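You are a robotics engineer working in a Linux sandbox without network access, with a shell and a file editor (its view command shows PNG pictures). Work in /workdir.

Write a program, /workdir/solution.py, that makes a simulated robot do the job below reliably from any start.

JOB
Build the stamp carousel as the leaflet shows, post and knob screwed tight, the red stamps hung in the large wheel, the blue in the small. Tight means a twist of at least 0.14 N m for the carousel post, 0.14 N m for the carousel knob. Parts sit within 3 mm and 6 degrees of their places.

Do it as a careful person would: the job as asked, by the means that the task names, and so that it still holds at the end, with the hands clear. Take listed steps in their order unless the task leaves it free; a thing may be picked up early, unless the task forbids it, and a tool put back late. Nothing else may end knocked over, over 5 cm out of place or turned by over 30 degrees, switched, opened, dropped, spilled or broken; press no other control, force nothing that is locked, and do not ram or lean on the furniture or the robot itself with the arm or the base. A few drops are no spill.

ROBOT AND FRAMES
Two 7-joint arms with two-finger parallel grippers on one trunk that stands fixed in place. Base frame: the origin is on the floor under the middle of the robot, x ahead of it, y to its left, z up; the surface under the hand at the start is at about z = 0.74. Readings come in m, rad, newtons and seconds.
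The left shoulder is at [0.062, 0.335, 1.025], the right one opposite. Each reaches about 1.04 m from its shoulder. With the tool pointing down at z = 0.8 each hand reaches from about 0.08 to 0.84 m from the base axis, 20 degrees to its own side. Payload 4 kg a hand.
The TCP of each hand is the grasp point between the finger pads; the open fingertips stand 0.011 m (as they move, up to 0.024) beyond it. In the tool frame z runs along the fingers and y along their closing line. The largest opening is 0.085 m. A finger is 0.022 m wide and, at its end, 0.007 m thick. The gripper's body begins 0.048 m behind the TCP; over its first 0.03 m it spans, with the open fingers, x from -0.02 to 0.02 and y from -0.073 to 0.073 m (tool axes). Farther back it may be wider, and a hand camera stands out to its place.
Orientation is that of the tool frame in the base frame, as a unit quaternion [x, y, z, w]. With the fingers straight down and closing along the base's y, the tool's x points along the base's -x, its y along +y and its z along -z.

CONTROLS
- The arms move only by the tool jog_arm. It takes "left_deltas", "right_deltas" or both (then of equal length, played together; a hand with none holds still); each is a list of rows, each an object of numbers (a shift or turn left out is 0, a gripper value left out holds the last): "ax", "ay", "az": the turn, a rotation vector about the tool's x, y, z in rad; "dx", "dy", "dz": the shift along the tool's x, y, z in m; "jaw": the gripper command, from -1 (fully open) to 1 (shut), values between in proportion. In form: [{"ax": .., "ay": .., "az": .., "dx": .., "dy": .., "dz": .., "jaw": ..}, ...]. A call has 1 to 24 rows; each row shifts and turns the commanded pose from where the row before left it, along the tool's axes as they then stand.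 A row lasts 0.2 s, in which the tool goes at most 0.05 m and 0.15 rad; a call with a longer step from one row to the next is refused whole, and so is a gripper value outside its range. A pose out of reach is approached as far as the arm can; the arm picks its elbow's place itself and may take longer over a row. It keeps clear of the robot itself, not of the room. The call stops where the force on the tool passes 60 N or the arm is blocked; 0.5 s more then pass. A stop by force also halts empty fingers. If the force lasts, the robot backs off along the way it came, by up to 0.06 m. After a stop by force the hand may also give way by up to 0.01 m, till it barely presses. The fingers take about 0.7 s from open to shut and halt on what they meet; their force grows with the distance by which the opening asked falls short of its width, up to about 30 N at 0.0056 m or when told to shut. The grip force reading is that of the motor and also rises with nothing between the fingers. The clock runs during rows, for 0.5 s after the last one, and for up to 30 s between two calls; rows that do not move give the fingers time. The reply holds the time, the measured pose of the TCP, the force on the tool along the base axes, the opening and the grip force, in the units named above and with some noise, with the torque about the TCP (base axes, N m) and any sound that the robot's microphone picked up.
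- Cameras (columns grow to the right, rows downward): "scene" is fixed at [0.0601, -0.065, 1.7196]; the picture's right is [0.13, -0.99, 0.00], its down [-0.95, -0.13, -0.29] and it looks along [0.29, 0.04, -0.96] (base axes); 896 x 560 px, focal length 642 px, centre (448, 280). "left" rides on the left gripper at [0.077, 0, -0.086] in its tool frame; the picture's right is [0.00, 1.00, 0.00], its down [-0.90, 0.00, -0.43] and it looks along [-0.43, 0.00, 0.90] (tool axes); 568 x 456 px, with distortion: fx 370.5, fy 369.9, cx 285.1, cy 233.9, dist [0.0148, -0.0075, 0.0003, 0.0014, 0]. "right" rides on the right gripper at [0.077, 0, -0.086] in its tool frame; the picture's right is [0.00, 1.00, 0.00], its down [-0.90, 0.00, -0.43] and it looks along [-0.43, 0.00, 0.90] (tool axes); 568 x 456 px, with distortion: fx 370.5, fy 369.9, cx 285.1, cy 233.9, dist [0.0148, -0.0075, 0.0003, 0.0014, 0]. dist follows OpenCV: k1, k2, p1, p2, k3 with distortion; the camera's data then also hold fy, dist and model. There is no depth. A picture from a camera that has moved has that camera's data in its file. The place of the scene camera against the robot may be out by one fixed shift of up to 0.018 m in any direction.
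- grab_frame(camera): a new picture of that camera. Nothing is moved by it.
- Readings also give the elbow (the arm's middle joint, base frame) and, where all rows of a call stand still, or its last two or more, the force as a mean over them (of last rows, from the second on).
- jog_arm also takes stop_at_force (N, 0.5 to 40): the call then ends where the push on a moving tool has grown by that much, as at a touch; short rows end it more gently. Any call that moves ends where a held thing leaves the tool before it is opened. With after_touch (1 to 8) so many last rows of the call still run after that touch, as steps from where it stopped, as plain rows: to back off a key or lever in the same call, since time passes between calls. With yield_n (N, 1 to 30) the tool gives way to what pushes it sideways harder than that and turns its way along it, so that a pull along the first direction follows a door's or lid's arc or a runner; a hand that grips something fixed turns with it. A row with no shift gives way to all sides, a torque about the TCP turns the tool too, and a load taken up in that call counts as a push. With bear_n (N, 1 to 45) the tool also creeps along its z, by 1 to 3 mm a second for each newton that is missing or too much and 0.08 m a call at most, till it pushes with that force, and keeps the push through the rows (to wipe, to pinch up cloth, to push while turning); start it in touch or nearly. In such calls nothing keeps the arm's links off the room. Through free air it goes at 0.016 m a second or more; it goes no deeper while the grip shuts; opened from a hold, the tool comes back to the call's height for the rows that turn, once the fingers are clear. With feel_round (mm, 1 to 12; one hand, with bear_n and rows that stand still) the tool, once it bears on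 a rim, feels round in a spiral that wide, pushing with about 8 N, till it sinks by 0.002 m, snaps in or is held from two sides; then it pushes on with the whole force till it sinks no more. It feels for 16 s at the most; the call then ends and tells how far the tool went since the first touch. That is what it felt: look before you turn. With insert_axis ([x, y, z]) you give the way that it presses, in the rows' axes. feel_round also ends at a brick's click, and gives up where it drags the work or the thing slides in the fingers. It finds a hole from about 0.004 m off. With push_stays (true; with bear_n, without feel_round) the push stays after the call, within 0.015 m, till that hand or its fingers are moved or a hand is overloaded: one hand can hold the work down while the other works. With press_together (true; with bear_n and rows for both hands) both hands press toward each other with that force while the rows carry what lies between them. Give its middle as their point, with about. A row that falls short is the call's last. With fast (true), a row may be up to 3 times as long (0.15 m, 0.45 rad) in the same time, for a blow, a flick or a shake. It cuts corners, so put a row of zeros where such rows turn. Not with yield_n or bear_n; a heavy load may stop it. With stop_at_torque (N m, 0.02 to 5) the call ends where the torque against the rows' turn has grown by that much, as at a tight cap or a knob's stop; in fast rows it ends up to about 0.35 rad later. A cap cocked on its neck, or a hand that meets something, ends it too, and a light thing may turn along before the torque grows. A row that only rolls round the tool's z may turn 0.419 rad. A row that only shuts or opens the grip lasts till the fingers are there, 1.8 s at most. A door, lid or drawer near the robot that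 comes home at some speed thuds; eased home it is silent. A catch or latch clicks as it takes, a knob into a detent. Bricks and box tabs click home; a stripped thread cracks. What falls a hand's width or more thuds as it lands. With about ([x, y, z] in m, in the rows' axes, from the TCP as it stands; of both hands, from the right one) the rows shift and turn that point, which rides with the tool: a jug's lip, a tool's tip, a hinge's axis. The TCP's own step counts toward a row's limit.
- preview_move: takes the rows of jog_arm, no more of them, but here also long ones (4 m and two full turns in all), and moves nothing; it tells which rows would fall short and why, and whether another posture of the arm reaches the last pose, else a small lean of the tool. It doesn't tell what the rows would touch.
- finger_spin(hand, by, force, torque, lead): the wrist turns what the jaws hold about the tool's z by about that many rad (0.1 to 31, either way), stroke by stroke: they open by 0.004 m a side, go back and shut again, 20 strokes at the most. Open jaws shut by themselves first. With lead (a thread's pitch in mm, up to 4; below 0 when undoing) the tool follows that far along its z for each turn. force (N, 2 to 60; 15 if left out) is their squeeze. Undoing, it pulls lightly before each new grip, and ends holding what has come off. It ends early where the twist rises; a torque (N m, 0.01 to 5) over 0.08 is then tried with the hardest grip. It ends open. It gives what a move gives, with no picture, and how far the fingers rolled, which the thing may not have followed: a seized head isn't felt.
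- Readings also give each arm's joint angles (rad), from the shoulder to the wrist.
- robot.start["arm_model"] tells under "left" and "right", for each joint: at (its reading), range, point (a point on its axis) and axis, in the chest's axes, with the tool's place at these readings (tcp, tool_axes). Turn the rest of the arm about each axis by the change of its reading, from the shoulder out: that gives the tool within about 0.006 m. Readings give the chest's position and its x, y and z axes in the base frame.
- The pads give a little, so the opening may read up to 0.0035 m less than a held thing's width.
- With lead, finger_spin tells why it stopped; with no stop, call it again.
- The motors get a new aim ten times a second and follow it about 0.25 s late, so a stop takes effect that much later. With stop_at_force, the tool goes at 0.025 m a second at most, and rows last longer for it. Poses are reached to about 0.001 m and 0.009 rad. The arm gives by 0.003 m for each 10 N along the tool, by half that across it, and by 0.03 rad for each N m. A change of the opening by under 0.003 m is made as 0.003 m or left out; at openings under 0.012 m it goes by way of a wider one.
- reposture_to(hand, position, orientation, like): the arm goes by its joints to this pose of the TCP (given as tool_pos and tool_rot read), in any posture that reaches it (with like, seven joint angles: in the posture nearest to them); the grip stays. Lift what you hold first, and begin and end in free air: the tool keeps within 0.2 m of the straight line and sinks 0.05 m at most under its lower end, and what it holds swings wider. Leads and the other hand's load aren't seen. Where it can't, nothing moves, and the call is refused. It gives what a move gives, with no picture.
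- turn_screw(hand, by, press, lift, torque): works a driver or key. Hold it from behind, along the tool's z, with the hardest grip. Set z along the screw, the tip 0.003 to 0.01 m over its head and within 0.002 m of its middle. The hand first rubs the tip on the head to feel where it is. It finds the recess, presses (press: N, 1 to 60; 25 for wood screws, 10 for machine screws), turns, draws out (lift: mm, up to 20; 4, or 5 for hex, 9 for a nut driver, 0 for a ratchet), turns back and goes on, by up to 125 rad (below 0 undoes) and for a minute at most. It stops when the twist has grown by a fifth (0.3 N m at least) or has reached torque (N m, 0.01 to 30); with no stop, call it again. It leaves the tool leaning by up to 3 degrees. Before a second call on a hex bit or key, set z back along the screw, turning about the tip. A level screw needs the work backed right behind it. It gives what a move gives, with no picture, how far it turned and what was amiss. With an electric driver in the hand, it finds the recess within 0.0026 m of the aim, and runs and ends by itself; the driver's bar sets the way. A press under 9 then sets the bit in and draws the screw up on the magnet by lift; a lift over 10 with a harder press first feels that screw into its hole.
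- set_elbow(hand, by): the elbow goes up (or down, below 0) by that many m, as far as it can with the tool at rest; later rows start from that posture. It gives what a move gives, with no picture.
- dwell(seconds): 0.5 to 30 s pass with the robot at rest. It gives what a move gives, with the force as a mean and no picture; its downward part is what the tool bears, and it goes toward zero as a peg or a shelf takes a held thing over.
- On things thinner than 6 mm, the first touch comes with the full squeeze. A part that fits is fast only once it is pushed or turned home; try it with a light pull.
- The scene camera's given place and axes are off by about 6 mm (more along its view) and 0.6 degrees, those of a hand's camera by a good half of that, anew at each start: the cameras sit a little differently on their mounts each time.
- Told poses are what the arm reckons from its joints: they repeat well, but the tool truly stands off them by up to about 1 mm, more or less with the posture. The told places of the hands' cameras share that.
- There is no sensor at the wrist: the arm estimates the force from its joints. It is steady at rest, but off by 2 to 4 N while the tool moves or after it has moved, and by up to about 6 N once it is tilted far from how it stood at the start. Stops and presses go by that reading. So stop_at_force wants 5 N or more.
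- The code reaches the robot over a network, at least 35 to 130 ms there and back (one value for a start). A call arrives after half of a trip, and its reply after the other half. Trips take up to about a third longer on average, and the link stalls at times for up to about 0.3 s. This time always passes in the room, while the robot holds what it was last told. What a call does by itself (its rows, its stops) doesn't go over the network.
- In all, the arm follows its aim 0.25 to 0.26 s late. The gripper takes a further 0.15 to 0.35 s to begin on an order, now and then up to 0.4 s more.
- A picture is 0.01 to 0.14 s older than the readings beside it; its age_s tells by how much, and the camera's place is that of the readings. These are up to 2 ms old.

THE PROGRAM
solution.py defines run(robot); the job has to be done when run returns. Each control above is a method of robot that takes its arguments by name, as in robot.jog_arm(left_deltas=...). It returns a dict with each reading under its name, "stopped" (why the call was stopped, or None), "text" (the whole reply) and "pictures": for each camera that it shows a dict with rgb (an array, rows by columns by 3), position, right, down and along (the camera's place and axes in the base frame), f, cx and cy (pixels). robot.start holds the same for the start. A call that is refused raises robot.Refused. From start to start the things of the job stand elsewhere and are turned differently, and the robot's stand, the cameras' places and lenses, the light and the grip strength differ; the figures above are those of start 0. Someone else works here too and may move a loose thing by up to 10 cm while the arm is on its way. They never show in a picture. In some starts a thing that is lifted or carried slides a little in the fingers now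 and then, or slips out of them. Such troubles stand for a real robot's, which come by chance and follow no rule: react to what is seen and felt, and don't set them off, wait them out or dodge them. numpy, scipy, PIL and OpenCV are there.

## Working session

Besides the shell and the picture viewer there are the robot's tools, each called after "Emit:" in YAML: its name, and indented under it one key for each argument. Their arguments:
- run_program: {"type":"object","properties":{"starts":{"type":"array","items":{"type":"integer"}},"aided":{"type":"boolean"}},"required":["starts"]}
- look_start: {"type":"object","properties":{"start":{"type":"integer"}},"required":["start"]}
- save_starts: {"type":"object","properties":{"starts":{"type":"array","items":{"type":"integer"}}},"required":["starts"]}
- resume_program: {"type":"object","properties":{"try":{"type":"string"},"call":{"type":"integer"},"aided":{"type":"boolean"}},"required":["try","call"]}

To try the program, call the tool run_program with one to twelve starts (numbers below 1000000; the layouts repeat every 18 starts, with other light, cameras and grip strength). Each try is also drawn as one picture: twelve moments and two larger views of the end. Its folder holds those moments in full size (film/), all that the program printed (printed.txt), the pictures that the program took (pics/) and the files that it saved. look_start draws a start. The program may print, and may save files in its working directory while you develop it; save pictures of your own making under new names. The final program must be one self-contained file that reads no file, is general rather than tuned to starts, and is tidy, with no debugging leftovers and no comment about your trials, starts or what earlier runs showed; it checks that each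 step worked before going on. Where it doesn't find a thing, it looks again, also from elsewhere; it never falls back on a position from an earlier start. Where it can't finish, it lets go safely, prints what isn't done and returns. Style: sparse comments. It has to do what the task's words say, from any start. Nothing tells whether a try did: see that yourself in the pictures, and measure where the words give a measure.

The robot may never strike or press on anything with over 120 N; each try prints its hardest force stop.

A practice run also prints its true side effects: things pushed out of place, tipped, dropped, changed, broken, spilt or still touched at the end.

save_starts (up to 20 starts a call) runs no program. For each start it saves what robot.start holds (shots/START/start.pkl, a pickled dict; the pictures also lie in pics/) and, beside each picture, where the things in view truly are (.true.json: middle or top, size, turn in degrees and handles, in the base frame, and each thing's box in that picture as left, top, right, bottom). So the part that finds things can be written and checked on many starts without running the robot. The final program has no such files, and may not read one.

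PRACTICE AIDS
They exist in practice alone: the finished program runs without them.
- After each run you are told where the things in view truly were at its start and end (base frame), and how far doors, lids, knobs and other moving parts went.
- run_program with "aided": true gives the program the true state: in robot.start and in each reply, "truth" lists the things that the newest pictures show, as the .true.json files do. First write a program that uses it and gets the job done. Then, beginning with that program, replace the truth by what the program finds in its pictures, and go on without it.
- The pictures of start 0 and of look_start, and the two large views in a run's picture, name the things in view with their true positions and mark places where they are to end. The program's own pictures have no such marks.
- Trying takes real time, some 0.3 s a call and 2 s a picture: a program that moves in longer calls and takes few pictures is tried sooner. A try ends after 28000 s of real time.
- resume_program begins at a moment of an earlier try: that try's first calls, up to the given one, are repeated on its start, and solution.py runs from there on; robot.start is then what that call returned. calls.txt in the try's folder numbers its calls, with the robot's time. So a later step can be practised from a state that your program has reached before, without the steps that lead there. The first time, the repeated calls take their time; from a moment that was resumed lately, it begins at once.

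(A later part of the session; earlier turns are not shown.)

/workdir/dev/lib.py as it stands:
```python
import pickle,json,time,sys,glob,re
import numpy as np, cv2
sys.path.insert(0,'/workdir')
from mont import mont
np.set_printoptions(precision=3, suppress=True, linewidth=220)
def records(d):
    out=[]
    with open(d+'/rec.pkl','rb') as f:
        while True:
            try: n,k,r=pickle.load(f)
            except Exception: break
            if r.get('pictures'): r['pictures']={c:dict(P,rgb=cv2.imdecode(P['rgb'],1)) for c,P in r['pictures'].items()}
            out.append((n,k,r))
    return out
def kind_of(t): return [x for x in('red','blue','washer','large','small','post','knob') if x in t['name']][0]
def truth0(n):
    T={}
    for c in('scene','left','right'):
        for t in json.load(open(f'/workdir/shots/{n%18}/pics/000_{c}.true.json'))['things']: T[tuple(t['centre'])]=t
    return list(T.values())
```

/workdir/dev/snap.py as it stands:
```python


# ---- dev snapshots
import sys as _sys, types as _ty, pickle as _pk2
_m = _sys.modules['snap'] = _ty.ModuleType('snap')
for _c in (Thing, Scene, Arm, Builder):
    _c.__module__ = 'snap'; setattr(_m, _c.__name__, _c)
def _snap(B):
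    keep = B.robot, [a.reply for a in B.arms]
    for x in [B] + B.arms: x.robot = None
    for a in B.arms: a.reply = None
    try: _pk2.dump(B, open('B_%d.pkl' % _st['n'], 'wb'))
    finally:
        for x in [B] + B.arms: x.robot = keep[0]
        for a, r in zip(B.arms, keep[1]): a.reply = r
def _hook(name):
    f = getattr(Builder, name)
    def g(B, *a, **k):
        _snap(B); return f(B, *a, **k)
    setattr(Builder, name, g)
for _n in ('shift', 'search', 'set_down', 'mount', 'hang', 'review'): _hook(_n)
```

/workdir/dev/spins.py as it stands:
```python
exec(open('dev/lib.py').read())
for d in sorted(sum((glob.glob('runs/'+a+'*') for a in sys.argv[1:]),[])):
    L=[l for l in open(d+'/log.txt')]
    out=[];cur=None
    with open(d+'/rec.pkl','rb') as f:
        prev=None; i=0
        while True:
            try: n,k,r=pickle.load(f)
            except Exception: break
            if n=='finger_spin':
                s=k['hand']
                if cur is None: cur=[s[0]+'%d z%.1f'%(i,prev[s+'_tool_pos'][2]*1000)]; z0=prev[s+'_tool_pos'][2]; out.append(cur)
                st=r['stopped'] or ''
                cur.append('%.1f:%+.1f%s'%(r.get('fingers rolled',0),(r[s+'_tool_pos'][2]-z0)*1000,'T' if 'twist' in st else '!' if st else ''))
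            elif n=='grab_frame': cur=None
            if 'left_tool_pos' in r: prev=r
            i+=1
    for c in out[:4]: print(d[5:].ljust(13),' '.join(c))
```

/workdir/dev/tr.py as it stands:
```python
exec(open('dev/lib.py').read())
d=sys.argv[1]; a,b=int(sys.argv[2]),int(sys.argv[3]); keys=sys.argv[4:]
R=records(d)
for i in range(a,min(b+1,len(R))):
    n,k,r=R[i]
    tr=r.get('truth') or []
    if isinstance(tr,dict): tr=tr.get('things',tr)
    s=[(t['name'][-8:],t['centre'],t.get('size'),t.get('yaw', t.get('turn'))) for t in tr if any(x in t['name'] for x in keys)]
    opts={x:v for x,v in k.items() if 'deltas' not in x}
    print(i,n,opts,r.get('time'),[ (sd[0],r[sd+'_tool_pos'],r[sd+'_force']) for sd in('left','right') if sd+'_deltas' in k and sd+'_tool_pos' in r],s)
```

```bash
cd /workdir && cat src/1_shapes.py && cat src/2_vision.py
```

```text
"""Builds the stamp carousel: washer, large wheel, red stamps, post, washer, small wheel, blue stamps, knob.

The parts are found by fitting their outlines to the hand cameras' pictures, which also
calibrates the cameras. A pose of a hand is (x, y, z, yaw, tilt); its fingers always close level.
"""
import contextlib
import copy
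import functools
import itertools

import cv2
import numpy as np
from scipy.ndimage import gaussian_filter1d
from scipy.spatial.transform import Rotation

log = lambda *a: None #DEV
MM = 0.001
UP = np.array([0.0, 0.0, 1.0])
TABLE = 0.74
MAT_HALF, MAT_THICKNESS, MAT_FROM_BASE = np.array([0.15, 0.30]), 0.009, np.array([-0.02, 0.0, 0.0])
LEAFLET_WIDTH, LEAFLET_TOP, LEAFLET_LEAN = 0.42, 0.28, np.radians(26)
PEG_HEIGHT = 0.008
PITCH = 1.25  # of the threads, in mm a turn


def stamp_shape(tint, foot):
    return [(tint, [(11, 44), (11, 56), (7, 62)]), ('plain', [(4.5, 17), (4.5, 30), (4.5, 44)]),
            ('plain', [(foot - 1, 0), (foot, 2.5), (foot, 13), (4.5, 17)])]


# Convex pieces of revolution: a tint and a profile of (radius, height) in mm. The first is the one looked for.
SHAPES = {
    'red': stamp_shape('red', 14),
    'blue': stamp_shape('blue', 12),
    'washer': [('brass', [(6, 0), (14, 0), (14, 5)])],
    'knob': [('dark', [(10, 16), (15, 19), (15, 29), (9, 33)]), ('brass', [(8, 0), (8, 16)])],
    'post': [('brass', [(12.5, 50), (12.5, 65)]), ('steel', [(8, 0), (8, 25), (8, 50)]), ('steel', [(8, 65), (8, 76)]),
             ('steel', [(5, 76), (5, 103), (4, 114)])],
    'large': [('light', [(35, 0), (55, 0), (75, 0), (75, 6.5)]), ('steel', [(15, 5), (15, 22)])],
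    'small': [('light', [(35, 0), (53, 0), (53, 6.5)]), ('steel', [(15, 5), (15, 22)])],
    'base': [('dark', [(55, 0), (55, 10), (9, 26)]), ('steel', [(9, 26), (9, 80)]),
             ('steel', [(5, 80), (5, 108), (4, 120)])],
    'peg': [('plain', [(10, 0), (10, 8)]), ('plain', [(4, 8), (4, 20)])],
    'cup': [('plain', [(16, 0), (16, 14)])],
    'mat': [],
}
PARTS = {'large': 1, 'small': 1, 'red': 6, 'blue': 4, 'washer': 2, 'post': 1, 'knob': 1}
NAMES = {'large': 'large wheel', 'small': 'small wheel', 'red': 'red stamp', 'blue': 'blue stamp', 'washer': 'washer',
         'post': 'post', 'knob': 'knob'}
WHEELS = {'large': (75, 60, 6), 'small': (53, 38, 4)}  # radius and slot circle in mm, number of slots
LYING = {'red': (93, 75, 60), 'blue': (91, 75, 60), 'knob': (71, 95, 118, 150, 180), 'post': (85,)}  # degrees of tilt
# How each material differs from its surroundings, in the logarithms of red, green and blue.
TINTS = {'red': (1, -1, 0), 'blue': (-1, 0, 1), 'brass': (0.5, 0.5, -1), 'mat': (-1, 0, 1),
         'light': (0.3, 0.3, 0.4), 'dark': (-0.4, -0.35, -0.25), 'rim': (0, 0, 0), 'plain': (0, 0, 0), 'steel': (0, 0, 0)}
TRUST = {'plain': 0.6, 'steel': 0.15}
VIVID = {'red': 0.3, 'blue': 0.35}  # the least tint of these paints


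def turn(vector):
    return Rotation.from_rotvec(vector).as_matrix()


def spin(angle):
    return turn(angle * UP)


def heading(angle):
    return np.array([np.cos(angle), np.sin(angle), 0.0])


def bearing(v):
    return np.arctan2(v[1], v[0])


def unit(v):
    return v / (np.linalg.norm(v, axis=-1, keepdims=True) + 1e-12)


def wrap(angle, period=2 * np.pi):
    return (angle + period / 2) % period - period / 2


def apart(a, b):
    return np.hypot(a[0] - b[0], a[1] - b[1])


def arc(radius, z, angles):
    """Points in metres and outward normals, side by side."""
    c, s, one = np.cos(angles), np.sin(angles), np.ones(len(angles))
    return np.c_[radius * MM * c, radius * MM * s, z * MM * one, c, s, 0 * one]


def circle(count):
    return np.arange(count) * 2 * np.pi / count


def wheel_edges(radius, pitch, slots):
    side = np.linspace(pitch + 2, radius - 6, 3)
    sector = np.vstack([arc(radius, 6.5, np.linspace(10 / radius, 2 * np.pi / slots - 10 / radius, 16)),
                        arc(5.5, 5, np.linspace(np.pi / 2, 3 * np.pi / 2, 7)) * [1, 1, 1, -1, -1, 1] + [pitch * MM, 0, 0, 0, 0, 0],
                        [(x * MM, k * 5.5 * MM, 5 * MM, 0, -k, 0) for x in side for k in (-1, 1)]])
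    rim = np.vstack([(sector.reshape(-1, 3) @ spin(a).T).reshape(-1, 6) for a in circle(slots)])
    return [('rim', rim), ('dark', arc(5.5, 22, circle(16)))]


def mat_edges():
    x, y = MAT_HALF
    return [('mat', np.array([(k * x, v, 0, k, 0, 0) for k in (-1, 1) for v in np.arange(0.01 - y, y, 0.01)]
                             + [(u, k * y, 0, 0, k, 0) for k in (-1, 1) for u in np.arange(0.01 - x, x, 0.01)]))]


EDGES = {'mat': mat_edges(), **{kind: wheel_edges(*size) for kind, size in WHEELS.items()}}
HULLS = {kind: [np.vstack([arc(r, z, circle(int(32 + r)))[:, :3] for r, z in profile]) for _, profile in pieces]
         for kind, pieces in SHAPES.items()}
CYLINDERS = {kind: MM * np.array([(max(p)[0], p[0][1], p[-1][1]) for _, p in pieces]).reshape(-1, 3)
             for kind, pieces in SHAPES.items()}
MARKS = {kind: MM * np.mean([z for r, z in pieces[0][1] if r == max(pieces[0][1])[0]]) if pieces else 0.0
         for kind, pieces in SHAPES.items()}


class Thing:
    """A part or fixture; its origin is the middle of its underside."""
    riders = ()  # things that are fitted along with it, in its frame

    def __init__(self, kind, o, R=None):
        self.kind, self.o, self.R = kind, np.array(o, float), np.eye(3) if R is None else R
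        self.loose = kind in PARTS

    def place(self, points):
        return points @ self.R.T + self.o

    def at(self, height):
        return self.o + height * self.axis

    @property
    def axis(self):
        return self.R[:, 2]

    @property
    def tilt(self):
        return np.arccos(np.clip(self.R[2, 2], -1, 1))

    @property
    def lying(self):
        return self.kind in LYING and self.tilt > 0.25

    @property
    def yaw(self):
        return bearing(self.R[:, 0])

    @property
    def mark(self):
        return self.at(MARKS[self.kind])

    @property
    def points(self):
        return self.place(np.vstack(HULLS[self.kind]))

    @property
    def bottom(self):
        return self.points[:, 2].min()

    @property
    def top(self):
        return self.points[:, 2].max()

    @property
    def radius(self):
        return CYLINDERS[self.kind][:, 0].max()

    def seen_from(self, p, R):
        return Thing(self.kind, (self.o - p) @ R, R.T @ self.R)

    def shift(self, twist, pivot):
        R = turn(twist[3:])
        self.o, self.R = pivot + R @ (self.o - pivot) + twist[:3], R @ self.R


def solids(things):
    """The things as cylinders: origins, axes, and (radius, bottom, top)."""
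    counts = [len(CYLINDERS[t.kind]) for t in things]
    return (np.repeat(np.reshape([t.o for t in things], (-1, 3)), counts, 0),
            np.repeat(np.reshape([t.axis for t in things], (-1, 3)), counts, 0),
            np.vstack([np.zeros((0, 3))] + [CYLINDERS[t.kind] for t in things]))


def tip_depth(opening):
    return MM * (np.sqrt(57.1 ** 2 - (opening / 2 / MM - 5.6) ** 2) - 32.8)


def finger_boxes(opening):
    """(x0, x1, y0, y1, z0, z1) in the tool frame, in metres."""
    h, t = opening / 2 / MM, tip_depth(opening) / MM
    half = np.array([(-11, 11, h, h + 7, t - 38, t), (-11, 11, h, h + 14, t - 38, t - 7),
                     (-19, 19, h - 2, h + 32, t - 58, t - 36), (-20, 20, 0, max(h + 35, 69), -70, t - 56)])
    return MM * np.vstack([half, half * [1, 1, -1, -1, 1, 1]])


# ---------------------------------------------------------------- pictures

class View:
    """A hand camera's picture. Its pose comes from the tool's, which is told more exactly, and from the calibrated mount."""

    def __init__(self, picture, arm):
        self.rgb = picture['rgb']
        self.arm, self.tool, self.opening = arm, (arm.p, arm.R), arm.opening
        self.f = np.array([picture['f'], picture.get('fy', picture['f'])])
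        self.centre = np.array([picture['cx'], picture['cy']]) - 0.5
        self.dist = np.array(picture.get('dist', np.zeros(5)), float)
        self.nudge = np.zeros(6)
        self.update()

    def update(self):
        twist, (p, R), (place, axes) = self.arm.eye + self.nudge, self.tool, self.arm.mount
        self.C, self.R = p + R @ (place + twist[:3] @ axes), turn(twist[3:]).T @ axes @ R.T
        covered = np.zeros(self.rgb.shape[:2], np.uint8)
        for box in finger_boxes(self.opening):
            corners = np.array(list(itertools.product(*box.reshape(3, 2)))) @ R.T + p
            cv2.fillConvexPoly(covered, cv2.convexHull(self.project(corners).astype(np.int32)), 1)
        covered[[0, -1]] = covered[:, [0, -1]] = 1
        self.clear = cv2.dilate(covered, np.ones((11, 11))) == 0

    def project(self, points):
        c = (points - self.C) @ self.R.T
        x, y = (c[..., :2] / np.maximum(c[..., 2:], 0.01)).T
        k1, k2, p1, p2, k3 = self.dist
        r = np.minimum(x * x + y * y, 2.0)
        gain = 1 + r * (k1 + r * (k2 + r * k3))
        bent = [x * gain + 2 * p1 * x * y + p2 * (r + 2 * x * x), y * gain + p1 * (r + 2 * y * y) + 2 * p2 * x * y]
        return np.stack(bent, -1) * self.f + self.centre

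    def sees(self, points):
        u, v = np.clip(self.project(points), 0, np.array(self.clear.shape[::-1]) - 1).astype(int).T
        return self.clear[v, u] & ((points - self.C) @ self.R[2] > 0.03)

    def plan(self, tint, z, corner, size, cell):
        """One tint as seen on the level plane z, rows along x and columns along y, and where it is seen."""
        K = np.array([[self.f[0], 0, self.centre[0]], [0, self.f[1], self.centre[1]], [0, 0, 1]])
        H = K @ self.R @ np.c_[[0, cell, 0], [cell, 0, 0], np.r_[corner, z] - self.C]
        shape = tuple(int(s / cell) for s in size[::-1])
        layers = np.dstack([np.log(self.rgb + np.float32(12)) @ np.float32(TINTS[tint]), self.clear.astype(np.float32)])
        flat = cv2.warpPerspective(layers, H, shape, flags=cv2.INTER_LINEAR | cv2.WARP_INVERSE_MAP, borderMode=cv2.BORDER_REPLICATE)
        ahead = H[2, 0] * np.arange(shape[0]) + H[2, 1] * np.arange(shape[1])[:, None] + H[2, 2] > 0.03
        return flat[..., 0], (flat[..., 1] > 0.99) & ahead


def outline(view, thing):
    """Yields stretches of the outline: points, their outward normals in the picture, tint, piece."""
    for piece, hull in enumerate(HULLS[thing.kind]):
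        if piece == 0 and thing.kind in WHEELS:
            continue
        points = thing.place(hull)
        uv = view.project(points)
        order = cv2.convexHull(uv.astype(np.float32), returnPoints=False)[:, 0]
        order = np.r_[order, order[0]]
        steps = np.diff(uv[order], axis=0)
        run = np.r_[0, np.cumsum(np.hypot(*steps.T))]
        marks = np.linspace(0, run[-1], int(np.clip(run[-1] / 3, 8, 120)), endpoint=False)
        side = np.minimum(np.searchsorted(run, marks, 'right'), len(steps)) - 1
        yield (np.stack([np.interp(marks, run, c) for c in points[order].T], 1), unit(steps[side, ::-1] * [1, -1]),
               SHAPES[thing.kind][piece][0], piece)
    for piece, (tint, edge) in enumerate(EDGES.get(thing.kind, [])):
        points, normals = thing.place(edge[:, :3]), edge[:, 3:] @ thing.R.T
        far = (tint == 'dark') | ((unit(view.C - points) * normals).sum(1) < 0.03)
        points, normals = points[far], normals[far]
        along = view.project(points + 1e-4 * np.cross(thing.axis, normals)) - view.project(points)
        yield points, unit(along[:, ::-1] * [-1, 1]), tint, piece


def hidden(points, camera, origins, axes, sizes, margin):
    """For each point and cylinder, whether the cylinder stands between the point and the camera."""
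    start, way = points[:, None] - origins, (camera - points)[:, None]
    height, climb = (start * axes).sum(2), (way * axes).sum(2) + 1e-12
    start, way = start - height[..., None] * axes, way - climb[..., None] * axes
    ends = (sizes[:, 1] - margin / 2 - height) / climb, (sizes[:, 2] + margin / 2 - height) / climb
    near, far = np.maximum(np.minimum(*ends), 0), np.minimum(np.maximum(*ends), 1)
    closest = np.clip(-(start * way).sum(2) / ((way * way).sum(2) + 1e-12), near, far)
    return (near < far) & (np.linalg.norm(start + closest[..., None] * way, axis=2) < sizes[:, 0] + margin)


def find_edges(view, uv, normals, tints, reach):
    """Searches along the normals; gives each edge's offset in pixels and its strength from 0 to 1."""
    steps = np.arange(-reach - 4, reach + 4.01, 0.5)
    profile = 0.0
    for side in (-1, 0, 1):
        grid = ((uv + side * normals[:, ::-1] * [1, -1])[:, None] + steps[:, None] * normals[:, None]).astype(np.float32)
        profile = profile + cv2.remap(view.rgb, grid, None, cv2.INTER_LINEAR, borderMode=cv2.BORDER_REPLICATE) / 3
    fall = -gaussian_filter1d(np.log(profile + 12), 2, axis=1, order=1)
    score = np.where(tints.any(1)[:, None], (fall * tints[:, None]).sum(2), 0.6 * np.linalg.norm(fall, axis=2))
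    rows = np.arange(len(uv))
    best = np.argmax(score * np.exp(-0.5 * (steps / reach) ** 2) * (abs(steps) <= reach), 1)
    slope = gaussian_filter1d(profile, 2, axis=1, order=1)
    slope = (slope * unit(slope[rows, best])[:, None]).sum(2)
    window = np.clip(best[:, None] + np.arange(-3, 4), 1, len(steps) - 2)
    peak = window[rows, np.argmax(slope[rows[:, None], window], 1)]
    a, b, c = (slope[rows, peak + k] for k in (-1, 0, 1))
    offset = steps[peak] + 0.25 * np.clip((a - c) / np.minimum(a - 2 * b + c, -1e-6), -1, 1)
    return offset, np.clip((score[rows, best] - 0.008) / 0.02, 0, 1) * (b >= a) * (b >= c)


class Match:
    """The edges found within reach (mm) of a thing's outline in one view."""

    def __init__(self, view, thing, others, reach):
        self.view, self.thing, self.shown = view, thing, 0.0
        if thing.kind != 'mat' and not 0.03 < (thing.mark - view.C) @ view.R[2] < 0.6:
            return
        stretches = list(outline(view, thing))
        points, normals = (np.vstack([s[k] for s in stretches]) for k in (0, 1))
        counts = [len(s[0]) for s in stretches]
        piece = np.repeat([s[3] for s in stretches], counts)
        keep = view.sees(points) & (np.linalg.norm(points - view.C, axis=1) < 0.6)
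        if keep.sum() < 8:
            return
        own = hidden(points, view.C, *solids([thing]), 0.7 * MM) & (piece[:, None] != np.arange(len(SHAPES[thing.kind])))
        keep &= ~(own[:, 1:] if thing.kind in WHEELS else own).any(1)
        keep[keep] = ~hidden(points[keep], view.C, *solids(others), 2 * MM).any(1)
        if keep.sum() < 8:
            return
        self.shown = keep[piece == 0].mean()
        self.points, self.normals, self.piece = points[keep], normals[keep], piece[keep]
        self.trust = np.repeat([TRUST.get(s[2], 1.0) for s in stretches], counts)[keep]
        tints = np.repeat([TINTS[s[2]] for s in stretches], counts, 0)[keep]
        self.reach = max(2, round(reach * MM * view.f[0] / np.linalg.norm(self.points - view.C, axis=1).mean()))
        self.offset, self.strength = find_edges(view, view.project(self.points), self.normals, tints, self.reach)

    def gradient(self, pivot):
        """How the outline moves along its normals, in pixels, for a twist of the thing about the pivot."""
        c = (self.points - self.view.C) @ self.view.R.T
        n = self.normals * self.view.f
        g = (np.c_[n, -(n * c[:, :2]).sum(1) / c[:, 2]] / c[:, 2:]) @ self.view.R
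        return np.c_[g, np.cross(self.points - pivot, g)]


def match(thing, views, others, reach):
    group = [thing] + [Thing(t.kind, thing.place(t.o)) for t in thing.riders]
    matches = (Match(view, t, [o for o in others + group if o is not t], reach) for t in group for view in views)
    return [m for m in matches if m.shown > 0]


def support(matches):
    """The share of the outline that lies on edges."""
    hits = sum(m.trust @ (m.strength * np.exp(-(m.offset / m.reach) ** 2)) for m in matches)
    return hits / (sum(m.trust.sum() for m in matches) + 10)


def solve(J, matches, so_far):
    """A robust step for unknowns of unit prior spread."""
    offset = np.concatenate([m.offset for m in matches])
    weight = np.concatenate([m.strength * m.trust for m in matches])
    reach = np.concatenate([np.full(len(m.offset), m.reach) for m in matches])
    step = np.zeros(len(so_far))
    for share in (1, 0.65, 0.45, 0.3):
        w = weight / (1 + ((offset - J @ step) / (share * reach)) ** 2) ** 2
        step = np.linalg.solve((J.T * w) @ J + np.eye(len(step)), J.T @ (w * offset) - so_far)
    return step


def slack(xy=0.0, z=0.0, tilt=0.0, yaw=0.0):
    return np.diag([xy, xy, z, tilt, tilt, yaw])


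TIPPED = slack(xy=0.005, z=0.003, tilt=0.15, yaw=0.15)


def standing(kind):
    return slack(xy=0.005, yaw=0.1 * (kind in EDGES))


def fit(thing, views, others, freedom, reaches, pivot=None):
    """A copy of the thing moved onto the edges, with its support and the share of it that is in view."""
    thing, so_far = copy.copy(thing), np.zeros(freedom.shape[1])
    pivot = thing.mark if pivot is None else pivot
    for reach in reaches:
        matches = match(thing, views, others, reach)
        if matches:
            step = solve(np.vstack([m.gradient(pivot) for m in matches]) @ freedom, matches, so_far)
            so_far += step
            thing.shift(freedom @ step, pivot)
    matches = match(thing, views, others, 1.2)
    thing.support, thing.shown = support(matches), sum(m.shown for m in matches if m.thing is thing)
    return thing


def refit(thing, views, others, shifts=()):
    """Like fit, for a part that rests as before; it also tries from the given shifts and, for a wheel, turned."""
    turns = np.arange(-4, 4) * np.pi / 4 / WHEELS[thing.kind][2] if thing.kind in WHEELS else [0]
    freedom = slack(xy=0.002, yaw=0.08 * (thing.kind in WHEELS or thing.tilt > 0.25))
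    best = fit(thing, views, others, freedom, (3, 2, 1.2))
    for shift in (np.zeros(2), *shifts):
        if best.support > 0.62 and (shift.any() or thing.kind not in WHEELS):
            break
        for angle in turns:
            start = copy.copy(thing)
            start.shift(np.r_[shift[:2], 0, 0, 0, angle], thing.mark)
            seen = fit(start, views, others, freedom, (5, 3, 1.2))
            best = seen if seen.support > best.support + 0.015 else best
    return best


def nearest_views(views, point, count):
    return sorted(views, key=lambda v: np.linalg.norm(v.C - point) + (not v.sees(point[None])[0]))[:count]


def calibrate(arm, views, things, reaches):
    """Adjusts the arm's camera and the things' places together."""
    spread = np.r_[np.repeat([0.004, 0.008], 3), np.tile(np.repeat([0.0003, 0.0006], 3), len(views)),
                   np.concatenate([np.diag(standing(t.kind)) for t in things])]
    first = 6 + 6 * len(views)
    so_far = np.r_[arm.eye, np.concatenate([v.nudge for v in views]), np.zeros(6 * len(things))] / (spread + 1e-12)
    for reach in reaches:
        rows, matches = [], []
        for i, thing in enumerate(things):
            for m in match(thing, views, [t for t in things if t is not thing], reach):
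                J, k = np.zeros((len(m.points), len(spread))), 6 + 6 * views.index(m.view)
                J[:, first + 6 * i:first + 6 * i + 6] = m.gradient(thing.o)
                J[:, :6] = J[:, k:k + 6] = -(m.gradient(m.view.C).reshape(-1, 3) @ m.view.R.T).reshape(-1, 6)
                rows.append(J * spread)
                matches.append(m)
        step = solve(np.vstack(rows), matches, so_far)
        so_far += step
        step = step * spread
        arm.eye = arm.eye + step[:6]
        for view, nudge in zip(views, step[6:first].reshape(-1, 6)):
            view.nudge += nudge
            view.update()
        for thing, twist in zip(things, step[first:].reshape(-1, 6)):
            thing.shift(twist, thing.o)


def round_spots(view, kind, ground):
    """Discs of the kind's tint and size in the picture: (score, point)."""
    tint, radius, z = SHAPES[kind][0][0], CYLINDERS[kind][0, 0], ground + MARKS[kind]
    cell, corner = max(radius / 18, 0.0016), view.C[:2] - 0.42
    flat, seen = view.plan(tint, z, corner, (0.84, 0.84), cell)
    gx, gy = np.gradient(cv2.GaussianBlur(flat, None, 1.4))
    gain = seen / np.sqrt(gx ** 2 + gy ** 2 + np.float32(0.04) ** 2)
    n = int(radius / cell) + 4
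    x, y = np.mgrid[-n:n + 1, -n:n + 1]
    r = np.hypot(x, y) + 1e-6
    ring = np.exp(-0.5 * (r - radius / cell - 0.4) ** 2)
    ring /= ring.sum()
    score = -cv2.filter2D(gx * gain, -1, ring * x / r) - cv2.filter2D(gy * gain, -1, ring * y / r)
    score *= cv2.GaussianBlur(flat, None, 2) > VIVID.get(tint, -np.inf)
    peaks = np.argwhere((score > 0.3) & (score == cv2.dilate(score, np.ones((n, n)))))
    return [(score[i, j], np.r_[corner + cell * np.array([i, j]), z]) for i, j in peaks]
```

```bash
cd /workdir && python dev/spins.py 019 | cut -c1-220 | head -150; ls runs | tail -20; cat build.sh dev/sub.py
```

```text
019_start100  l265 z934.4 12.6:-1.5 12.6:-3.0 0.0:-3.0T 0.0:-2.7T
019_start100  l408 z1009.1 12.6:-1.3 12.6:-2.7 11.7:-3.4T 0.0:-3.1T
019_start101  r335 z934.6 12.6:-1.8 12.1:-3.2T 0.0:-3.1T
019_start101  r528 z1008.6 12.6:-2.2 12.6:-3.3 11.9:-3.5T 0.0:-3.2T
019_start102  r365 z933.8 12.6:-1.7 11.9:-2.9T 0.0:-2.9T
019_start102  l505 z1014.0 12.6:-0.1 12.0:+5.9!
019_start102  l523 z1004.2 12.6:+0.8 0.2:+1.1T -14.7:+3.7
019_start102  l546 z1004.5 12.6:-0.3 1.8:+0.0T -12.9:+3.4
019_start103  r265 z934.6 12.6:-2.5 12.0:-4.8T 0.0:-4.7T
019_start103  r407 z1009.3 12.6:-2.0 12.6:-4.2 12.0:-5.8T 0.0:-5.5T
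019_start104  r252 z934.5 12.6:-1.5 11.9:-3.1T 0.0:-3.1T
019_start104  r395 z1009.4 12.6:-2.0 12.6:-3.5 11.9:-5.1T 0.0:-4.9T
019_start105  r230 z935.4 12.6:-3.0 11.9:-4.6T 0.0:-4.6T
019_start105  r389 z1009.2 12.6:-1.3 12.6:-3.6 11.9:-5.2T 0.0:-4.9T
019_start106  r252 z933.9 12.6:-2.9 12.0:-5.8T 0.5:-6.1 0.0:-6.0T
019_start106  l416 z1008.4 12.6:-1.8 12.6:-3.2 12.2:-4.3T 0.0:-4.0T
019_start107  r251 z934.1 12.6:-2.2 11.9:-4.4T 0.0:-4.2T
019_start107  l413 z1008.9 12.6:-2.2 12.6:-3.6 12.0:-5.1T 0.0:-4.7T
019_start108  r340 z936.5 12.6:-2.1 11.9:-3.8T 0.0:-3.7T
019_start108  r481 z1008.8 12.6:-1.2 12.6:-4.0 11.9:-6.5T 0.0:-6.0T
019_start109  r324 z934.5 12.6:-3.0 11.9:-5.6T 0.0:-5.4T
019_start109  r467 z1008.0 12.6:-2.8 12.6:-5.3 12.0:-8.0T 0.0:-7.7T
019_start110  r249 z935.1 12.6:-2.5 11.9:-5.3T 0.3:-5.1T
019_start110  r391 z1008.8 12.6:-3.4 7.9:-5.7 12.6:-10.3 4.4:-10.7T 0.0:-10.6T
019_start111  r246 z933.4 12.6:-2.2 12.0:-3.2T 0.5:-3.3 0.0:-3.2T
019_start111  l393 z1009.4 12.6:-1.9 12.6:-3.8 12.2:-3.6T 0.0:-3.4T
017_start11
017_start15
017_start2
017_start3
018_start11
018_start14
018_start2
018_start3
019_start100
019_start101
019_start102
019_start103
019_start104
019_start105
019_start106
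019_start107
019_start108
019_start109
019_start110
019_start111
#!/bin/bash
cd /workdir
if [ "$1" = final ]; then cat src/*.py | grep -v '#DEV' > solution.py; else cat src/*.py dev/snap.py "$@" dev/rec.py > solution.py; fi
python -m py_compile solution.py && wc -l solution.py
def sub(f,a,b,c=1):
    f={'1':'src/1_shapes.py','2':'src/2_vision.py','3':'src/3_arm.py','4':'src/4_scene.py','5':'src/5_job.py','6':'src/6_build.py'}.get(str(f),f)
    s=open(f).read(); assert s.count(a)>=1,(f,a); assert c!=1 or s.count(a)==1,(f,a,s.count(a)); open(f,'w').write(s.replace(a,b))
```

```bash
cd /workdir && grep -v '   try' runs/019_start102/log.txt | cut -c1-260 | grep -v -e '   slot' -e 'no way' -e '   track' | awk '$1>=485 && $1<=560'
```

```text
 485  828 hang blue 1 left [ 0.471 -0.003  0.971  1.604 -0.002] off [-1.38   0.204  1.701] [0.4, 0.0, 0.0]
 488  831    hung [-0.305 -1.196  0.   ] 0.74 0.61
 490  835 pick knob left [ 0.312 -0.129  0.79   1.833  0.   ] room 0.03 22
 491  835    sight [-0.945 -0.507  0.   ] 0.85 1.0
 493  838    sight [0.668 0.198 0.   ] 0.89 1.0
 495  840    grip 0.0292 [ 0.121  0.    42.502] [-0.118 -0.109 -0.   ] 0.83
 497  842    hold [0.029 0.022 0.   ] 0.0 [0.82 0.83 0.83 0.33 0.15 0.83 0.83 0.82] 0.56
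 499  848       short left [ 0.471 -0.169  0.943  1.86   0.002] [-1.69   0.197  1.316] [-0.7, 0.3, -0.1] 
 501  851    hold [ 0.232 -0.01   3.37 ] 0.0 [0.62 0.82 0.82 0.81 0.24 0.82 0.82 0.82] 0.57
 502  853 mount knob left [ 0.472 -0.04   1.021  1.86   0.002] off [-0.029  0.1  ]
 504  857    lowered 0.6311551846499563 [1.3, 0.2, 6.7]
 505  918       | fingers rolled: 12.566
 505  918       | strokes: 6
 505  918    spun 12.566 6 [ 0.472 -0.04   1.014] 0.0428 None
 506  984       | fingers rolled: 12.043
 506  984       | strokes: 5
 506  984    spun 12.043 5 [ 0.471 -0.041  1.02 ] 0.0 the grip shut on nothing
 506  984 Trouble: the knob slipped out of the fingers.
 506  984 search 0 ['knob'] [ 0.472 -0.041  0.998]
 515  992    on the spindle? knob [ 0.473 -0.04   0.963] 0.8477536311797417
 517  999 pick knob left [ 0.473 -0.04   1.004  0.524  0.   ] room 0.0189 22
 518  999    sight [-0.079  0.183  0.   ] 0.73 1.0
 520 1002    sight [0.092 0.063 0.   ] 0.7 1.0
 522 1003    grip 0.0295 [ 0.15   0.    41.598] [-0.114 -0.039  0.   ] 0.6
 522 1003    lowered -4.897996791157877 [-0.3, 4.9, 0.4]
 523 1063       | fingers rolled: 12.566
 523 1063       | strokes: 5
 523 1063    spun 12.566 5 [ 0.473 -0.039  1.005] 0.0436 None
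 524 1075       | fingers rolled: 0.209
 524 1075       | strokes: 2
 524 1075    spun 0.209 2 [ 0.472 -0.039  1.005] 0.0425 the twist at the wrist rose to the torque asked for
 525 1140       | fingers rolled: -14.661
 525 1140       | strokes: 5
 525 1140    spun -14.661 5 [ 0.473 -0.039  1.008] 0.0425 None
 527 1143 Trouble: the thread of the knob did not take.
 528 1146 search 0 ['knob'] [ 0.473 -0.04   0.99 ]
 538 1160    on the spindle? knob [ 0.473 -0.04   0.963] 0.8376539984429251
 540 1170 pick knob left [ 0.473 -0.04   1.004  0.785  0.   ] room 0.0192 22
 541 1170    sight [-0.094 -0.378  0.   ] 0.69 1.0
 543 1173    sight [0.194 0.168 0.   ] 0.72 1.0
 545 1175    grip 0.0295 [-0.204  0.    41.245] [-0.022 -0.016  0.   ] 0.71
 545 1175    lowered -4.245017640039039 [0.0, 0.0, -0.2]
 546 1235       | fingers rolled: 12.566
 546 1235       | strokes: 6
 546 1235    spun 12.566 6 [ 0.473 -0.039  1.004] 0.0436 None
 547 1260       | fingers rolled: 1.798
 547 1260       | strokes: 4
 547 1260    spun 1.798 4 [ 0.473 -0.04   1.004] 0.0436 the twist at the wrist rose to the torque asked for
 548 1322       | fingers rolled: -12.915
 548 1322       | strokes: 5
 548 1322    spun -12.915 5 [ 0.473 -0.039  1.008] 0.0432 None
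 550 1324 Trouble: the thread of the knob did not take.
 551 1328 search 0 ['knob'] [ 0.473 -0.039  0.991]
```

```bash
cd /workdir && grep -v '   try' runs/019_start101/log.txt | cut -c1-230 | grep -v -e '   slot' -e 'no way' -e '   track' | awk '$1>=195 && $1<=345'
```

```text
 196  300 pick post right [ 0.564 -0.13   0.822 -1.833  0.   ] room 0.03 23
 197  300    sight [-1.006 -0.049  0.   ] 0.61 0.78
 199  304    sight [-0.004 -0.864  0.   ] 0.79 0.76
 201  305    grip 0.0239 [-2.486 -0.    73.184] [ 0.005 -0.031  0.   ] 0.69
 203  307    hold [ 0.038 -0.038  0.   ] -0.0 [0.68 0.68 0.68 0.67 0.17 0.69 0.69 0.68] 0.26
 206  311       short right [ 0.474  0.012  0.962 -1.907  0.007] [  69.65  -111.711  -81.5  ] [-2.0, 1.4, -1.6] 
 206  311 Trouble: the post slid in the fingers.
 207  311    hold [-0.354  0.035 28.014] 0.0 [0.1  0.1  0.35 0.36 0.36 0.12 0.38 0.63] 0.4
 211  320    hold [-0.023 -0.074  0.   ] 0.0 [0.68 0.68 0.68 0.68 0.15 0.7  0.69 0.68] 0.4
 212  322       short right [ 0.434 -0.227  0.854 -2.094  0.007] [0.801 1.278 5.151] [0.5, 0.3, 0.0] stopped in row 7 (right hand): the force on the tool changed by as much as 
 212  322 set down post right [ 0.435 -0.226  0.86  -2.096  0.009] [ 0.434 -0.228  0.758] 0.10424232765957439
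 215  324    sight [-0.586 -0.992  0.   ] 0.49 0.79
 215  324 search 0 [] None
 235  348 pick post right [ 0.433 -0.229  0.831 -3.665  0.   ] room 0.0083 22
 236  348    sight [-3.705 -0.197  0.   ] 0.43 0.78
 238  353    sight [ 6.155 -3.438  0.   ] 0.58 0.75
 238  353 Trouble: things have moved.
 239  356 search 0 [] None
 257  376    refresh post [ 0.436 -0.232  0.758] [-4.829  4.418  0.   ] 0.27 0.55 2.36
 259  383 pick post right [ 0.436 -0.232  0.831 -3.403  0.   ] room 0.0113 22
 260  383    sight [-0.871  1.583  0.   ] 0.42 0.8
 262  387    sight [ 1.336 -0.865  0.   ] 0.5 0.76
 264  389    grip 0.0248 [ 1.238  0.    72.621] [-0.025 -0.336  0.001] 0.65
 266  390    hold [ 0.002 -0.049  0.   ] 0.0 [0.7  0.71 0.71 0.71 0.23 0.71 0.71 0.7 ] 0.25
 270  398    hold [0.034 0.18  0.   ] -0.0 [0.65 0.63 0.64 0.64 0.64 0.66 0.66 0.65] 0.25
 271  400       short right [ 0.473  0.009  0.946 -1.907  0.002] [ 0.137 -0.519  4.18 ] [-1.7, -0.5, 5.6] 
 273  403 mount post right [ 0.473  0.009  0.95  -1.907 -0.001] off [-0.033  0.167]
 274  405       short right [ 0.473  0.009  0.935 -1.907 -0.001] [ 0.321  0.743 15.386] [0.8, 0.7, 0.8] stopped in row 7 (right hand): the force on the tool changed by as much as 
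 275  405    hold [-0.197 -0.062  0.   ] -0.0 [0.66 0.64 0.66 0.66 0.21 0.68 0.66 0.66] 0.25
 275  405    lowered 15.383201402104918 [0.8, 0.7, 0.8]
 276  422       | the right tool went since the first touch: [-0.0001, 0.0028, -0.002]
 276  422    felt [0.473 0.012 0.948] [1.8, -0.2, 6.4]
 277  424    eased [0.472 0.012 0.948] [1.2, -1.6, 6.8]
 278  426       short right [ 0.472  0.012  0.935 -1.912  0.008] [ 0.2    1.7   13.288] [1.2, 0.3, 0.9] stopped in row 8 (right hand): the force on the tool changed by as much as 
 279  426    hold [-1.395 -0.053 -0.   ] 0.0 [0.61 0.63 0.63 0.63 0.13 0.65 0.64 0.61] 0.27
 279  426    lowered 13.276993617448829 [1.2, 0.3, 0.9]
 280  443       | the right tool went since the first touch: [-0.0005, 0.0026, -0.0023]
 280  443    felt [0.472 0.015 0.946] [3.4, -1.8, 5.3]
 281  445    eased [0.472 0.016 0.946] [1.5, -1.1, 4.7]
 282  446       short right [ 0.472  0.016  0.935 -1.912  0.006] [-1.1    0.8   11.177] [0.2, 0.0, -0.8] stopped in row 7 (right hand): the force on the tool changed by as much as 
 283  446    hold [-1.35  -0.063  0.   ] -0.0 [0.61 0.63 0.63 0.19 0.2  0.67 0.67 0.61] 0.25
 283  446    lowered 11.160989821808132 [0.2, 0.0, -0.8]
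 284  464       | the right tool went since the first touch: [0.0, 0.0026, -0.002]
 284  464    felt [0.471 0.02  0.944] [0.3, -1.7, 4.9]
 285  466    eased [0.471 0.019 0.944] [-0.9, -1.3, 5.8]
 285  466 Trouble: the post does not go down the spindle.
 286  466    hold [-1.262 -0.007 -0.   ] -0.0 [0.63 0.63 0.63 0.18 0.18 0.65 0.65 0.63] 0.25
 289  473       short right [ 0.375  0.113  0.852 -2.094  0.002] [-0.25  -0.431 -4.927] [0.8, 1.8, -2.0] 
 290  473    hold [-0.205  0.091 -0.   ] -0.0 [0.62 0.62 0.62 0.62 0.14 0.71 0.74 0.62] 0.26
 292  477 set down post right [ 0.375  0.113  0.822 -2.092  0.002] [0.373 0.111 0.752] 0.19906380142078475
 295  481    sight [-2.799 -5.706  0.   ] 0.69 0.79
 295  481 search 0 [] None
 297  484       short right [ 0.423 -0.24   1.06  -1.4    0.   ] [-1.923 -0.284  0.8  ] [0.1, 1.6, -0.1] 
 315  509 pick post right [ 0.37   0.105  0.822 -1.833  0.   ] room 0.0112 22
 316  509    sight [0.11  0.052 0.   ] 0.67 0.78
 318  514    sight [ 0.249 -0.457  0.   ] 0.8 0.76
 320  515    grip 0.0248 [-1.046 -0.    72.398] [-0.055 -0.091 -0.   ] 0.69
 322  516    hold [-0.018 -0.039  0.   ] -0.0 [0.69 0.69 0.7  0.7  0.13 0.7  0.67 0.69] 0.26
 326  523    hold [ 0.018  0.029 -0.   ] 0.0 [0.67 0.67 0.67 0.67 0.16 0.71 0.7  0.67] 0.26
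 332  531 mount post right [ 0.473  0.011  0.945 -1.906  0.002] off [ 0.326 -0.753]
 334  535    lowered 0.2023333655546411 [-3.2, -1.8, 1.7]
 335  584       | fingers rolled: 12.566
 335  584       | strokes: 5
 335  584    spun 12.566 5 [0.474 0.011 0.933] 0.0384 None
 336  652       | fingers rolled: 12.078
 336  652       | strokes: 6
 336  652    spun 12.078 6 [0.474 0.01  0.931] 0.0387 the twist at the wrist rose to the torque asked for
 337  666       | fingers rolled: 0.035
 337  666       | strokes: 2
 337  666    spun 0.035 2 [0.474 0.01  0.931] 0.0375 the twist at the wrist rose to the torque asked for
 340  669    mounted [0.293 1.247 0.   ] 0.68 0.78
 342  672 pick washer right [ 0.428 -0.134  0.778 -3.665  0.   ] room 0.0053 4
 343  672    sight [ 0.881 -0.393  0.   ] 0.62 1.0
 345  676    sight [-0.459  0.506  0.   ] 0.81 1.0
```

```bash
cd /workdir && python dev/tr.py runs/019_start101 200 335 post | cut -c1-200 | head -70; python dev/tr.py runs/019_start101 266 335 base | cut -c1-200 | head -20
```

```text
200 jog_arm {} 305.4 [('r', [0.5635, -0.1293, 0.8222], [0.8, 2.0, -0.9])] [('sel post', [0.563, -0.13, 0.806], [0.025, 0.025, 0.114], 90.0)]
201 grab_frame {'camera': 'right'} None [] [('sel post', [0.563, -0.13, 0.806], [0.025, 0.025, 0.114], 90.0)]
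202 jog_arm {} 307.0 [('r', [0.5636, -0.1298, 0.8521], [0.4, 1.6, -2.6])] [('sel post', [0.564, -0.131, 0.836], [0.025, 0.025, 0.114], 90.0)]
203 grab_frame {'camera': 'right'} None [] [('sel post', [0.564, -0.131, 0.836], [0.025, 0.025, 0.114], 90.0)]
204 preview_move {} None [] [('sel post', [0.563, -0.131, 0.836], [0.025, 0.025, 0.114], 90.0)]
205 jog_arm {} 308.8 [('r', [0.5439, -0.1, 0.8807], [-1.4, 0.7, -1.2])] [('sel post', [0.542, -0.105, 0.827], [0.025, 0.025, 0.114], 84.0)]
206 dwell {'seconds': 2} 311.3 [] [('sel post', [0.543, -0.105, 0.827], [0.025, 0.025, 0.114], 84.0)]
207 grab_frame {'camera': 'right'} None [] [('sel post', [0.543, -0.105, 0.827], [0.025, 0.025, 0.114], 84.0)]
208 jog_arm {'stop_at_force': 8} 315.8 [('r', [0.5441, -0.0996, 0.9409], [0.2, -1.4, -2.8])] [('sel post', [0.543, -0.105, 0.887], [0.025, 0.025, 0.114], 84.0)]
209 preview_move {} None [] [('sel post', [0.543, -0.105, 0.887], [0.025, 0.025, 0.114], 84.0)]
210 jog_arm {} 319.6 [('r', [0.434, -0.2266, 0.88], [1.1, 0.9, -1.1])] [('sel post', [0.431, -0.232, 0.827], [0.025, 0.025, 0.114], 73.0)]
211 grab_frame {'camera': 'right'} None [] [('sel post', [0.431, -0.232, 0.827], [0.025, 0.025, 0.114], 73.0)]
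212 jog_arm {'stop_at_force': 8} 321.8 [('r', [0.435, -0.2262, 0.8596], [0.5, 0.3, 0.0])] [('sel post', [0.432, -0.231, 0.806], [0.025, 0.025, 0.114], 73.0)]
213 jog_arm {} 323.0 [('r', [0.435, -0.2262, 0.8596], [0.3, 0.3, -0.1])] [('sel post', [0.432, -0.231, 0.806], [0.025, 0.025, 0.114], 73.0)]
214 jog_arm {} 324.5 [('r', [0.4347, -0.2269, 0.9162], [0.0, 0.6, -0.7])] [('sel post', [0.432, -0.231, 0.806], [0.025, 0.025, 0.114], 73.0)]
215 grab_frame {'camera': 'right'} None [] [('sel post', [0.432, -0.231, 0.806], [0.025, 0.025, 0.114], 73.0)]
216 preview_move {} None [] [('sel post', [0.432, -0.231, 0.806], [0.025, 0.025, 0.114], 73.0)]
217 jog_arm {} 327.8 [('r', [0.4234, -0.2396, 1.0603], [1.1, 1.8, 1.3])] [('sel post', [0.432, -0.231, 0.806], [0.025, 0.025, 0.114], 73.0)]
218 grab_frame {'camera': 'right'} None [] [('sel post', [0.432, -0.231, 0.806], [0.025, 0.025, 0.114], 73.0)]
219 preview_move {} None [] [('sel post', [0.432, -0.231, 0.806], [0.025, 0.025, 0.114], 73.0)]
220 jog_arm {} 329.9 [('r', [0.3031, -0.1305, 1.0594], [0.3, 0.6, -0.1])] [('sel post', [0.432, -0.231, 0.806], [0.025, 0.025, 0.114], 73.0)]
221 grab_frame {'camera': 'right'} None [] [('sel post', [0.432, -0.231, 0.806], [0.025, 0.025, 0.114], 73.0)]
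222 preview_move {} None [] [('sel post', [0.432, -0.231, 0.806], [0.025, 0.025, 0.114], 73.0)]
223 jog_arm {} 331.8 [('r', [0.4937, -0.0707, 1.0595], [0.7, 1.6, -0.1])] [('sel post', [0.432, -0.231, 0.806], [0.025, 0.025, 0.114], 73.0)]
224 grab_frame {'camera': 'right'} None [] [('sel post', [0.432, -0.231, 0.806], [0.025, 0.025, 0.114], 73.0)]
225 preview_move {} None [] [('sel post', [0.432, -0.231, 0.806], [0.025, 0.025, 0.114], 73.0)]
226 jog_arm {} 333.9 [('r', [0.4735, 0.0095, 0.9489], [-0.7, 1.3, -1.1])] [('sel post', [0.432, -0.231, 0.806], [0.025, 0.025, 0.114], 73.0)]
227 grab_frame {'camera': 'right'} None [] [('sel post', [0.432, -0.231, 0.806], [0.025, 0.025, 0.114], 73.0)]
228 preview_move {} None [] [('sel post', [0.432, -0.231, 0.806], [0.025, 0.025, 0.114], 73.0)]
229 jog_arm {} 338.2 [('r', [0.4734, 0.0101, 0.9888], [1.9, -0.7, 0.0])] [('sel post', [0.432, -0.231, 0.806], [0.025, 0.025, 0.114], 73.0)]
230 grab_frame {'camera': 'right'} None [] [('sel post', [0.432, -0.231, 0.806], [0.025, 0.025, 0.114], 73.0)]
231 preview_move {} None [] [('sel post', [0.432, -0.231, 0.806], [0.025, 0.025, 0.114], 73.0)]
232 jog_arm {} 342.5 [('r', [0.4738, 0.0093, 0.969], [0.5, 0.2, 0.9])] [('sel post', [0.432, -0.231, 0.806], [0.025, 0.025, 0.114], 73.0)]
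233 grab_frame {'camera': 'right'} None [] [('sel post', [0.432, -0.231, 0.806], [0.025, 0.025, 0.114], 73.0)]
234 preview_move {} None [] [('sel post', [0.432, -0.231, 0.806], [0.025, 0.025, 0.114], 73.0)]
235 jog_arm {} 348.1 [('r', [0.433, -0.2289, 0.9109], [0.4, 0.1, 1.8])] [('sel post', [0.432, -0.231, 0.806], [0.025, 0.025, 0.114], 73.0)]
236 grab_frame {'camera': 'right'} None [] [('sel post', [0.432, -0.231, 0.806], [0.025, 0.025, 0.114], 73.0)]
237 jog_arm {'stop_at_force': 8} 352.7 [('r', [0.4298, -0.2296, 0.8311], [0.8, 0.4, -0.8])] [('sel post', [0.432, -0.231, 0.806], [0.025, 0.025, 0.114], 73.0)]
238 grab_frame {'camera': 'right'} None [] [('sel post', [0.432, -0.231, 0.806], [0.025, 0.025, 0.114], 73.0)]
239 jog_arm {'stop_at_force': 8} 356.1 [('r', [0.4293, -0.2294, 0.8913], [-1.1, 0.4, -0.7])] [('sel post', [0.432, -0.231, 0.806], [0.025, 0.025, 0.114], 73.0)]
240 preview_move {} None [] [('sel post', [0.432, -0.231, 0.806], [0.025, 0.025, 0.114], 73.0)]
241 jog_arm {} 361.4 [('r', [0.423, -0.2399, 1.0599], [0.2, 0.5, -1.5])] [('sel post', [0.432, -0.231, 0.806], [0.025, 0.025, 0.114], 73.0)]
242 grab_frame {'camera': 'right'} None [] [('sel post', [0.432, -0.231, 0.806], [0.025, 0.025, 0.114], 73.0)]
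243 preview_move {} None [] [('sel post', [0.432, -0.231, 0.806], [0.025, 0.025, 0.114], 73.0)]
244 jog_arm {} 363.5 [('r', [0.3036, -0.1304, 1.0595], [0.8, 0.5, 0.6])] [('sel post', [0.432, -0.231, 0.806], [0.025, 0.025, 0.114], 73.0)]
245 grab_frame {'camera': 'right'} None [] [('sel post', [0.432, -0.231, 0.806], [0.025, 0.025, 0.114], 73.0)]
246 preview_move {} None [] [('sel post', [0.432, -0.231, 0.806], [0.025, 0.025, 0.114], 73.0)]
247 jog_arm {} 365.4 [('r', [0.4934, -0.07, 1.0586], [-0.6, 0.5, -1.4])] [('sel post', [0.432, -0.231, 0.806], [0.025, 0.025, 0.114], 73.0)]
248 grab_frame {'camera': 'right'} None [] [('sel post', [0.432, -0.231, 0.806], [0.025, 0.025, 0.114], 73.0)]
249 preview_move {} None [] [('sel post', [0.432, -0.231, 0.806], [0.025, 0.025, 0.114], 73.0)]
250 jog_arm {} 367.5 [('r', [0.4733, 0.0092, 0.9489], [0.2, 1.1, -0.6])] [('sel post', [0.432, -0.231, 0.806], [0.025, 0.025, 0.114], 73.0)]
251 grab_frame {'camera': 'right'} None [] [('sel post', [0.432, -0.231, 0.806], [0.025, 0.025, 0.114], 73.0)]
252 preview_move {} None [] [('sel post', [0.432, -0.231, 0.806], [0.025, 0.025, 0.114], 73.0)]
253 jog_arm {} 371.8 [('r', [0.4736, 0.0098, 0.989], [-0.6, 1.8, -0.2])] [('sel post', [0.432, -0.231, 0.806], [0.025, 0.025, 0.114], 73.0)]
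254 grab_frame {'camera': 'right'} None [] [('sel post', [0.432, -0.231, 0.806], [0.025, 0.025, 0.114], 73.0)]
255 preview_move {} None [] [('sel post', [0.432, -0.231, 0.806], [0.025, 0.025, 0.114], 73.0)]
256 jog_arm {} 376.1 [('r', [0.4728, 0.0093, 0.9699], [0.4, 1.7, -1.9])] [('sel post', [0.432, -0.231, 0.806], [0.025, 0.025, 0.114], 73.0)]
257 grab_frame {'camera': 'right'} None [] [('sel post', [0.432, -0.231, 0.806], [0.025, 0.025, 0.114], 73.0)]
258 preview_move {} None [] [('sel post', [0.432, -0.231, 0.806], [0.025, 0.025, 0.114], 73.0)]
259 jog_arm {} 382.7 [('r', [0.4356, -0.2329, 0.9107], [0.2, 0.0, -1.1])] [('sel post', [0.432, -0.231, 0.806], [0.025, 0.025, 0.114], 73.0)]
260 grab_frame {'camera': 'right'} None [] [('sel post', [0.432, -0.231, 0.806], [0.025, 0.025, 0.114], 73.0)]
261 jog_arm {'stop_at_force': 8} 387.3 [('r', [0.4349, -0.2314, 0.8307], [1.6, 0.2, 0.7])] [('sel post', [0.432, -0.231, 0.806], [0.025, 0.025, 0.114], 73.0)]
262 grab_frame {'camera': 'right'} None [] [('sel post', [0.432, -0.231, 0.806], [0.025, 0.025, 0.114], 73.0)]
263 jog_arm {} 388.8 [('r', [0.435, -0.2314, 0.831], [1.9, 0.3, 1.0])] [('sel post', [0.432, -0.231, 0.806], [0.025, 0.025, 0.114], 73.0)]
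264 grab_frame {'camera': 'right'} None [] [('sel post', [0.432, -0.231, 0.806], [0.025, 0.025, 0.114], 73.0)]
265 jog_arm {} 390.5 [('r', [0.4348, -0.2313, 0.8614], [1.1, 0.9, -3.0])] [('sel post', [0.432, -0.231, 0.836], [0.025, 0.025, 0.114], 73.0)]
266 grab_frame {'camera': 'right'} None [] [('sel post', [0.432, -0.231, 0.836], [0.025, 0.025, 0.114], 73.0)]
267 preview_move {} None [] [('sel post', [0.432, -0.231, 0.836], [0.025, 0.025, 0.114], 73.0)]
268 jog_arm {} 396.4 [('r', [0.4731, -0.0832, 0.9609], [1.0, 0.9, -2.4])] [('sel post', [0.472, -0.086, 0.936], [0.025, 0.025, 0.114], 159.0)]
269 jog_arm {} 398.2 [('r', [0.4728, 0.0085, 0.9612], [0.2, 0.3, -1.6])] [('sel post', [0.472, 0.006, 0.936], [0.025, 0.025, 0.114], 159.0)]
266 grab_frame {'camera': 'right'} None [] []
267 preview_move {} None [] []
268 jog_arm {} 396.4 [('r', [0.4731, -0.0832, 0.9609], [1.0, 0.9, -2.4])] []
269 jog_arm {} 398.2 [('r', [0.4728, 0.0085, 0.9612], [0.2, 0.3, -1.6])] []
270 grab_frame {'camera': 'right'} None [] []
271 jog_arm {} 400.4 [('r', [0.4729, 0.0084, 0.9498], [-1.7, -0.5, 5.6])] []
272 jog_arm {} 401.5 [('r', [0.4728, 0.0085, 0.9498], [0.1, -0.8, 5.5])] []
273 jog_arm {} 402.7 [('r', [0.4727, 0.0088, 0.9498], [0.1, 0.0, 5.7])] []
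274 jog_arm {'stop_at_force': 8} 404.6 [('r', [0.4731, 0.0098, 0.95], [0.8, 0.7, 0.8])] []
275 grab_frame {'camera': 'right'} None [] []
276 jog_arm {'bear_n': 8, 'feel_round': 3} 421.9 [('r', [0.4726, 0.0123, 0.9481], [1.8, -0.2, 6.4])] []
277 jog_arm {'yield_n': 3} 423.5 [('r', [0.4725, 0.0124, 0.9481], [1.2, -1.6, 6.8])] []
278 jog_arm {'stop_at_force': 8} 425.6 [('r', [0.4727, 0.0141, 0.9479], [1.2, 0.3, 0.9])] []
279 grab_frame {'camera': 'right'} None [] []
280 jog_arm {'bear_n': 8, 'feel_round': 3} 443.0 [('r', [0.4719, 0.0155, 0.9458], [3.4, -1.8, 5.3])] []
281 jog_arm {'yield_n': 3} 444.6 [('r', [0.4717, 0.0157, 0.9458], [1.5, -1.1, 4.7])] []
282 jog_arm {'stop_at_force': 8} 446.5 [('r', [0.4706, 0.0165, 0.9458], [0.2, 0.0, -0.8])] []
283 grab_frame {'camera': 'right'} None [] []
284 jog_arm {'bear_n': 8, 'feel_round': 3} 463.9 [('r', [0.4706, 0.0196, 0.9437], [0.3, -1.7, 4.9])] []
285 jog_arm {'yield_n': 3} 465.5 [('r', [0.4707, 0.0195, 0.9437], [-0.9, -1.3, 5.8])] []
```

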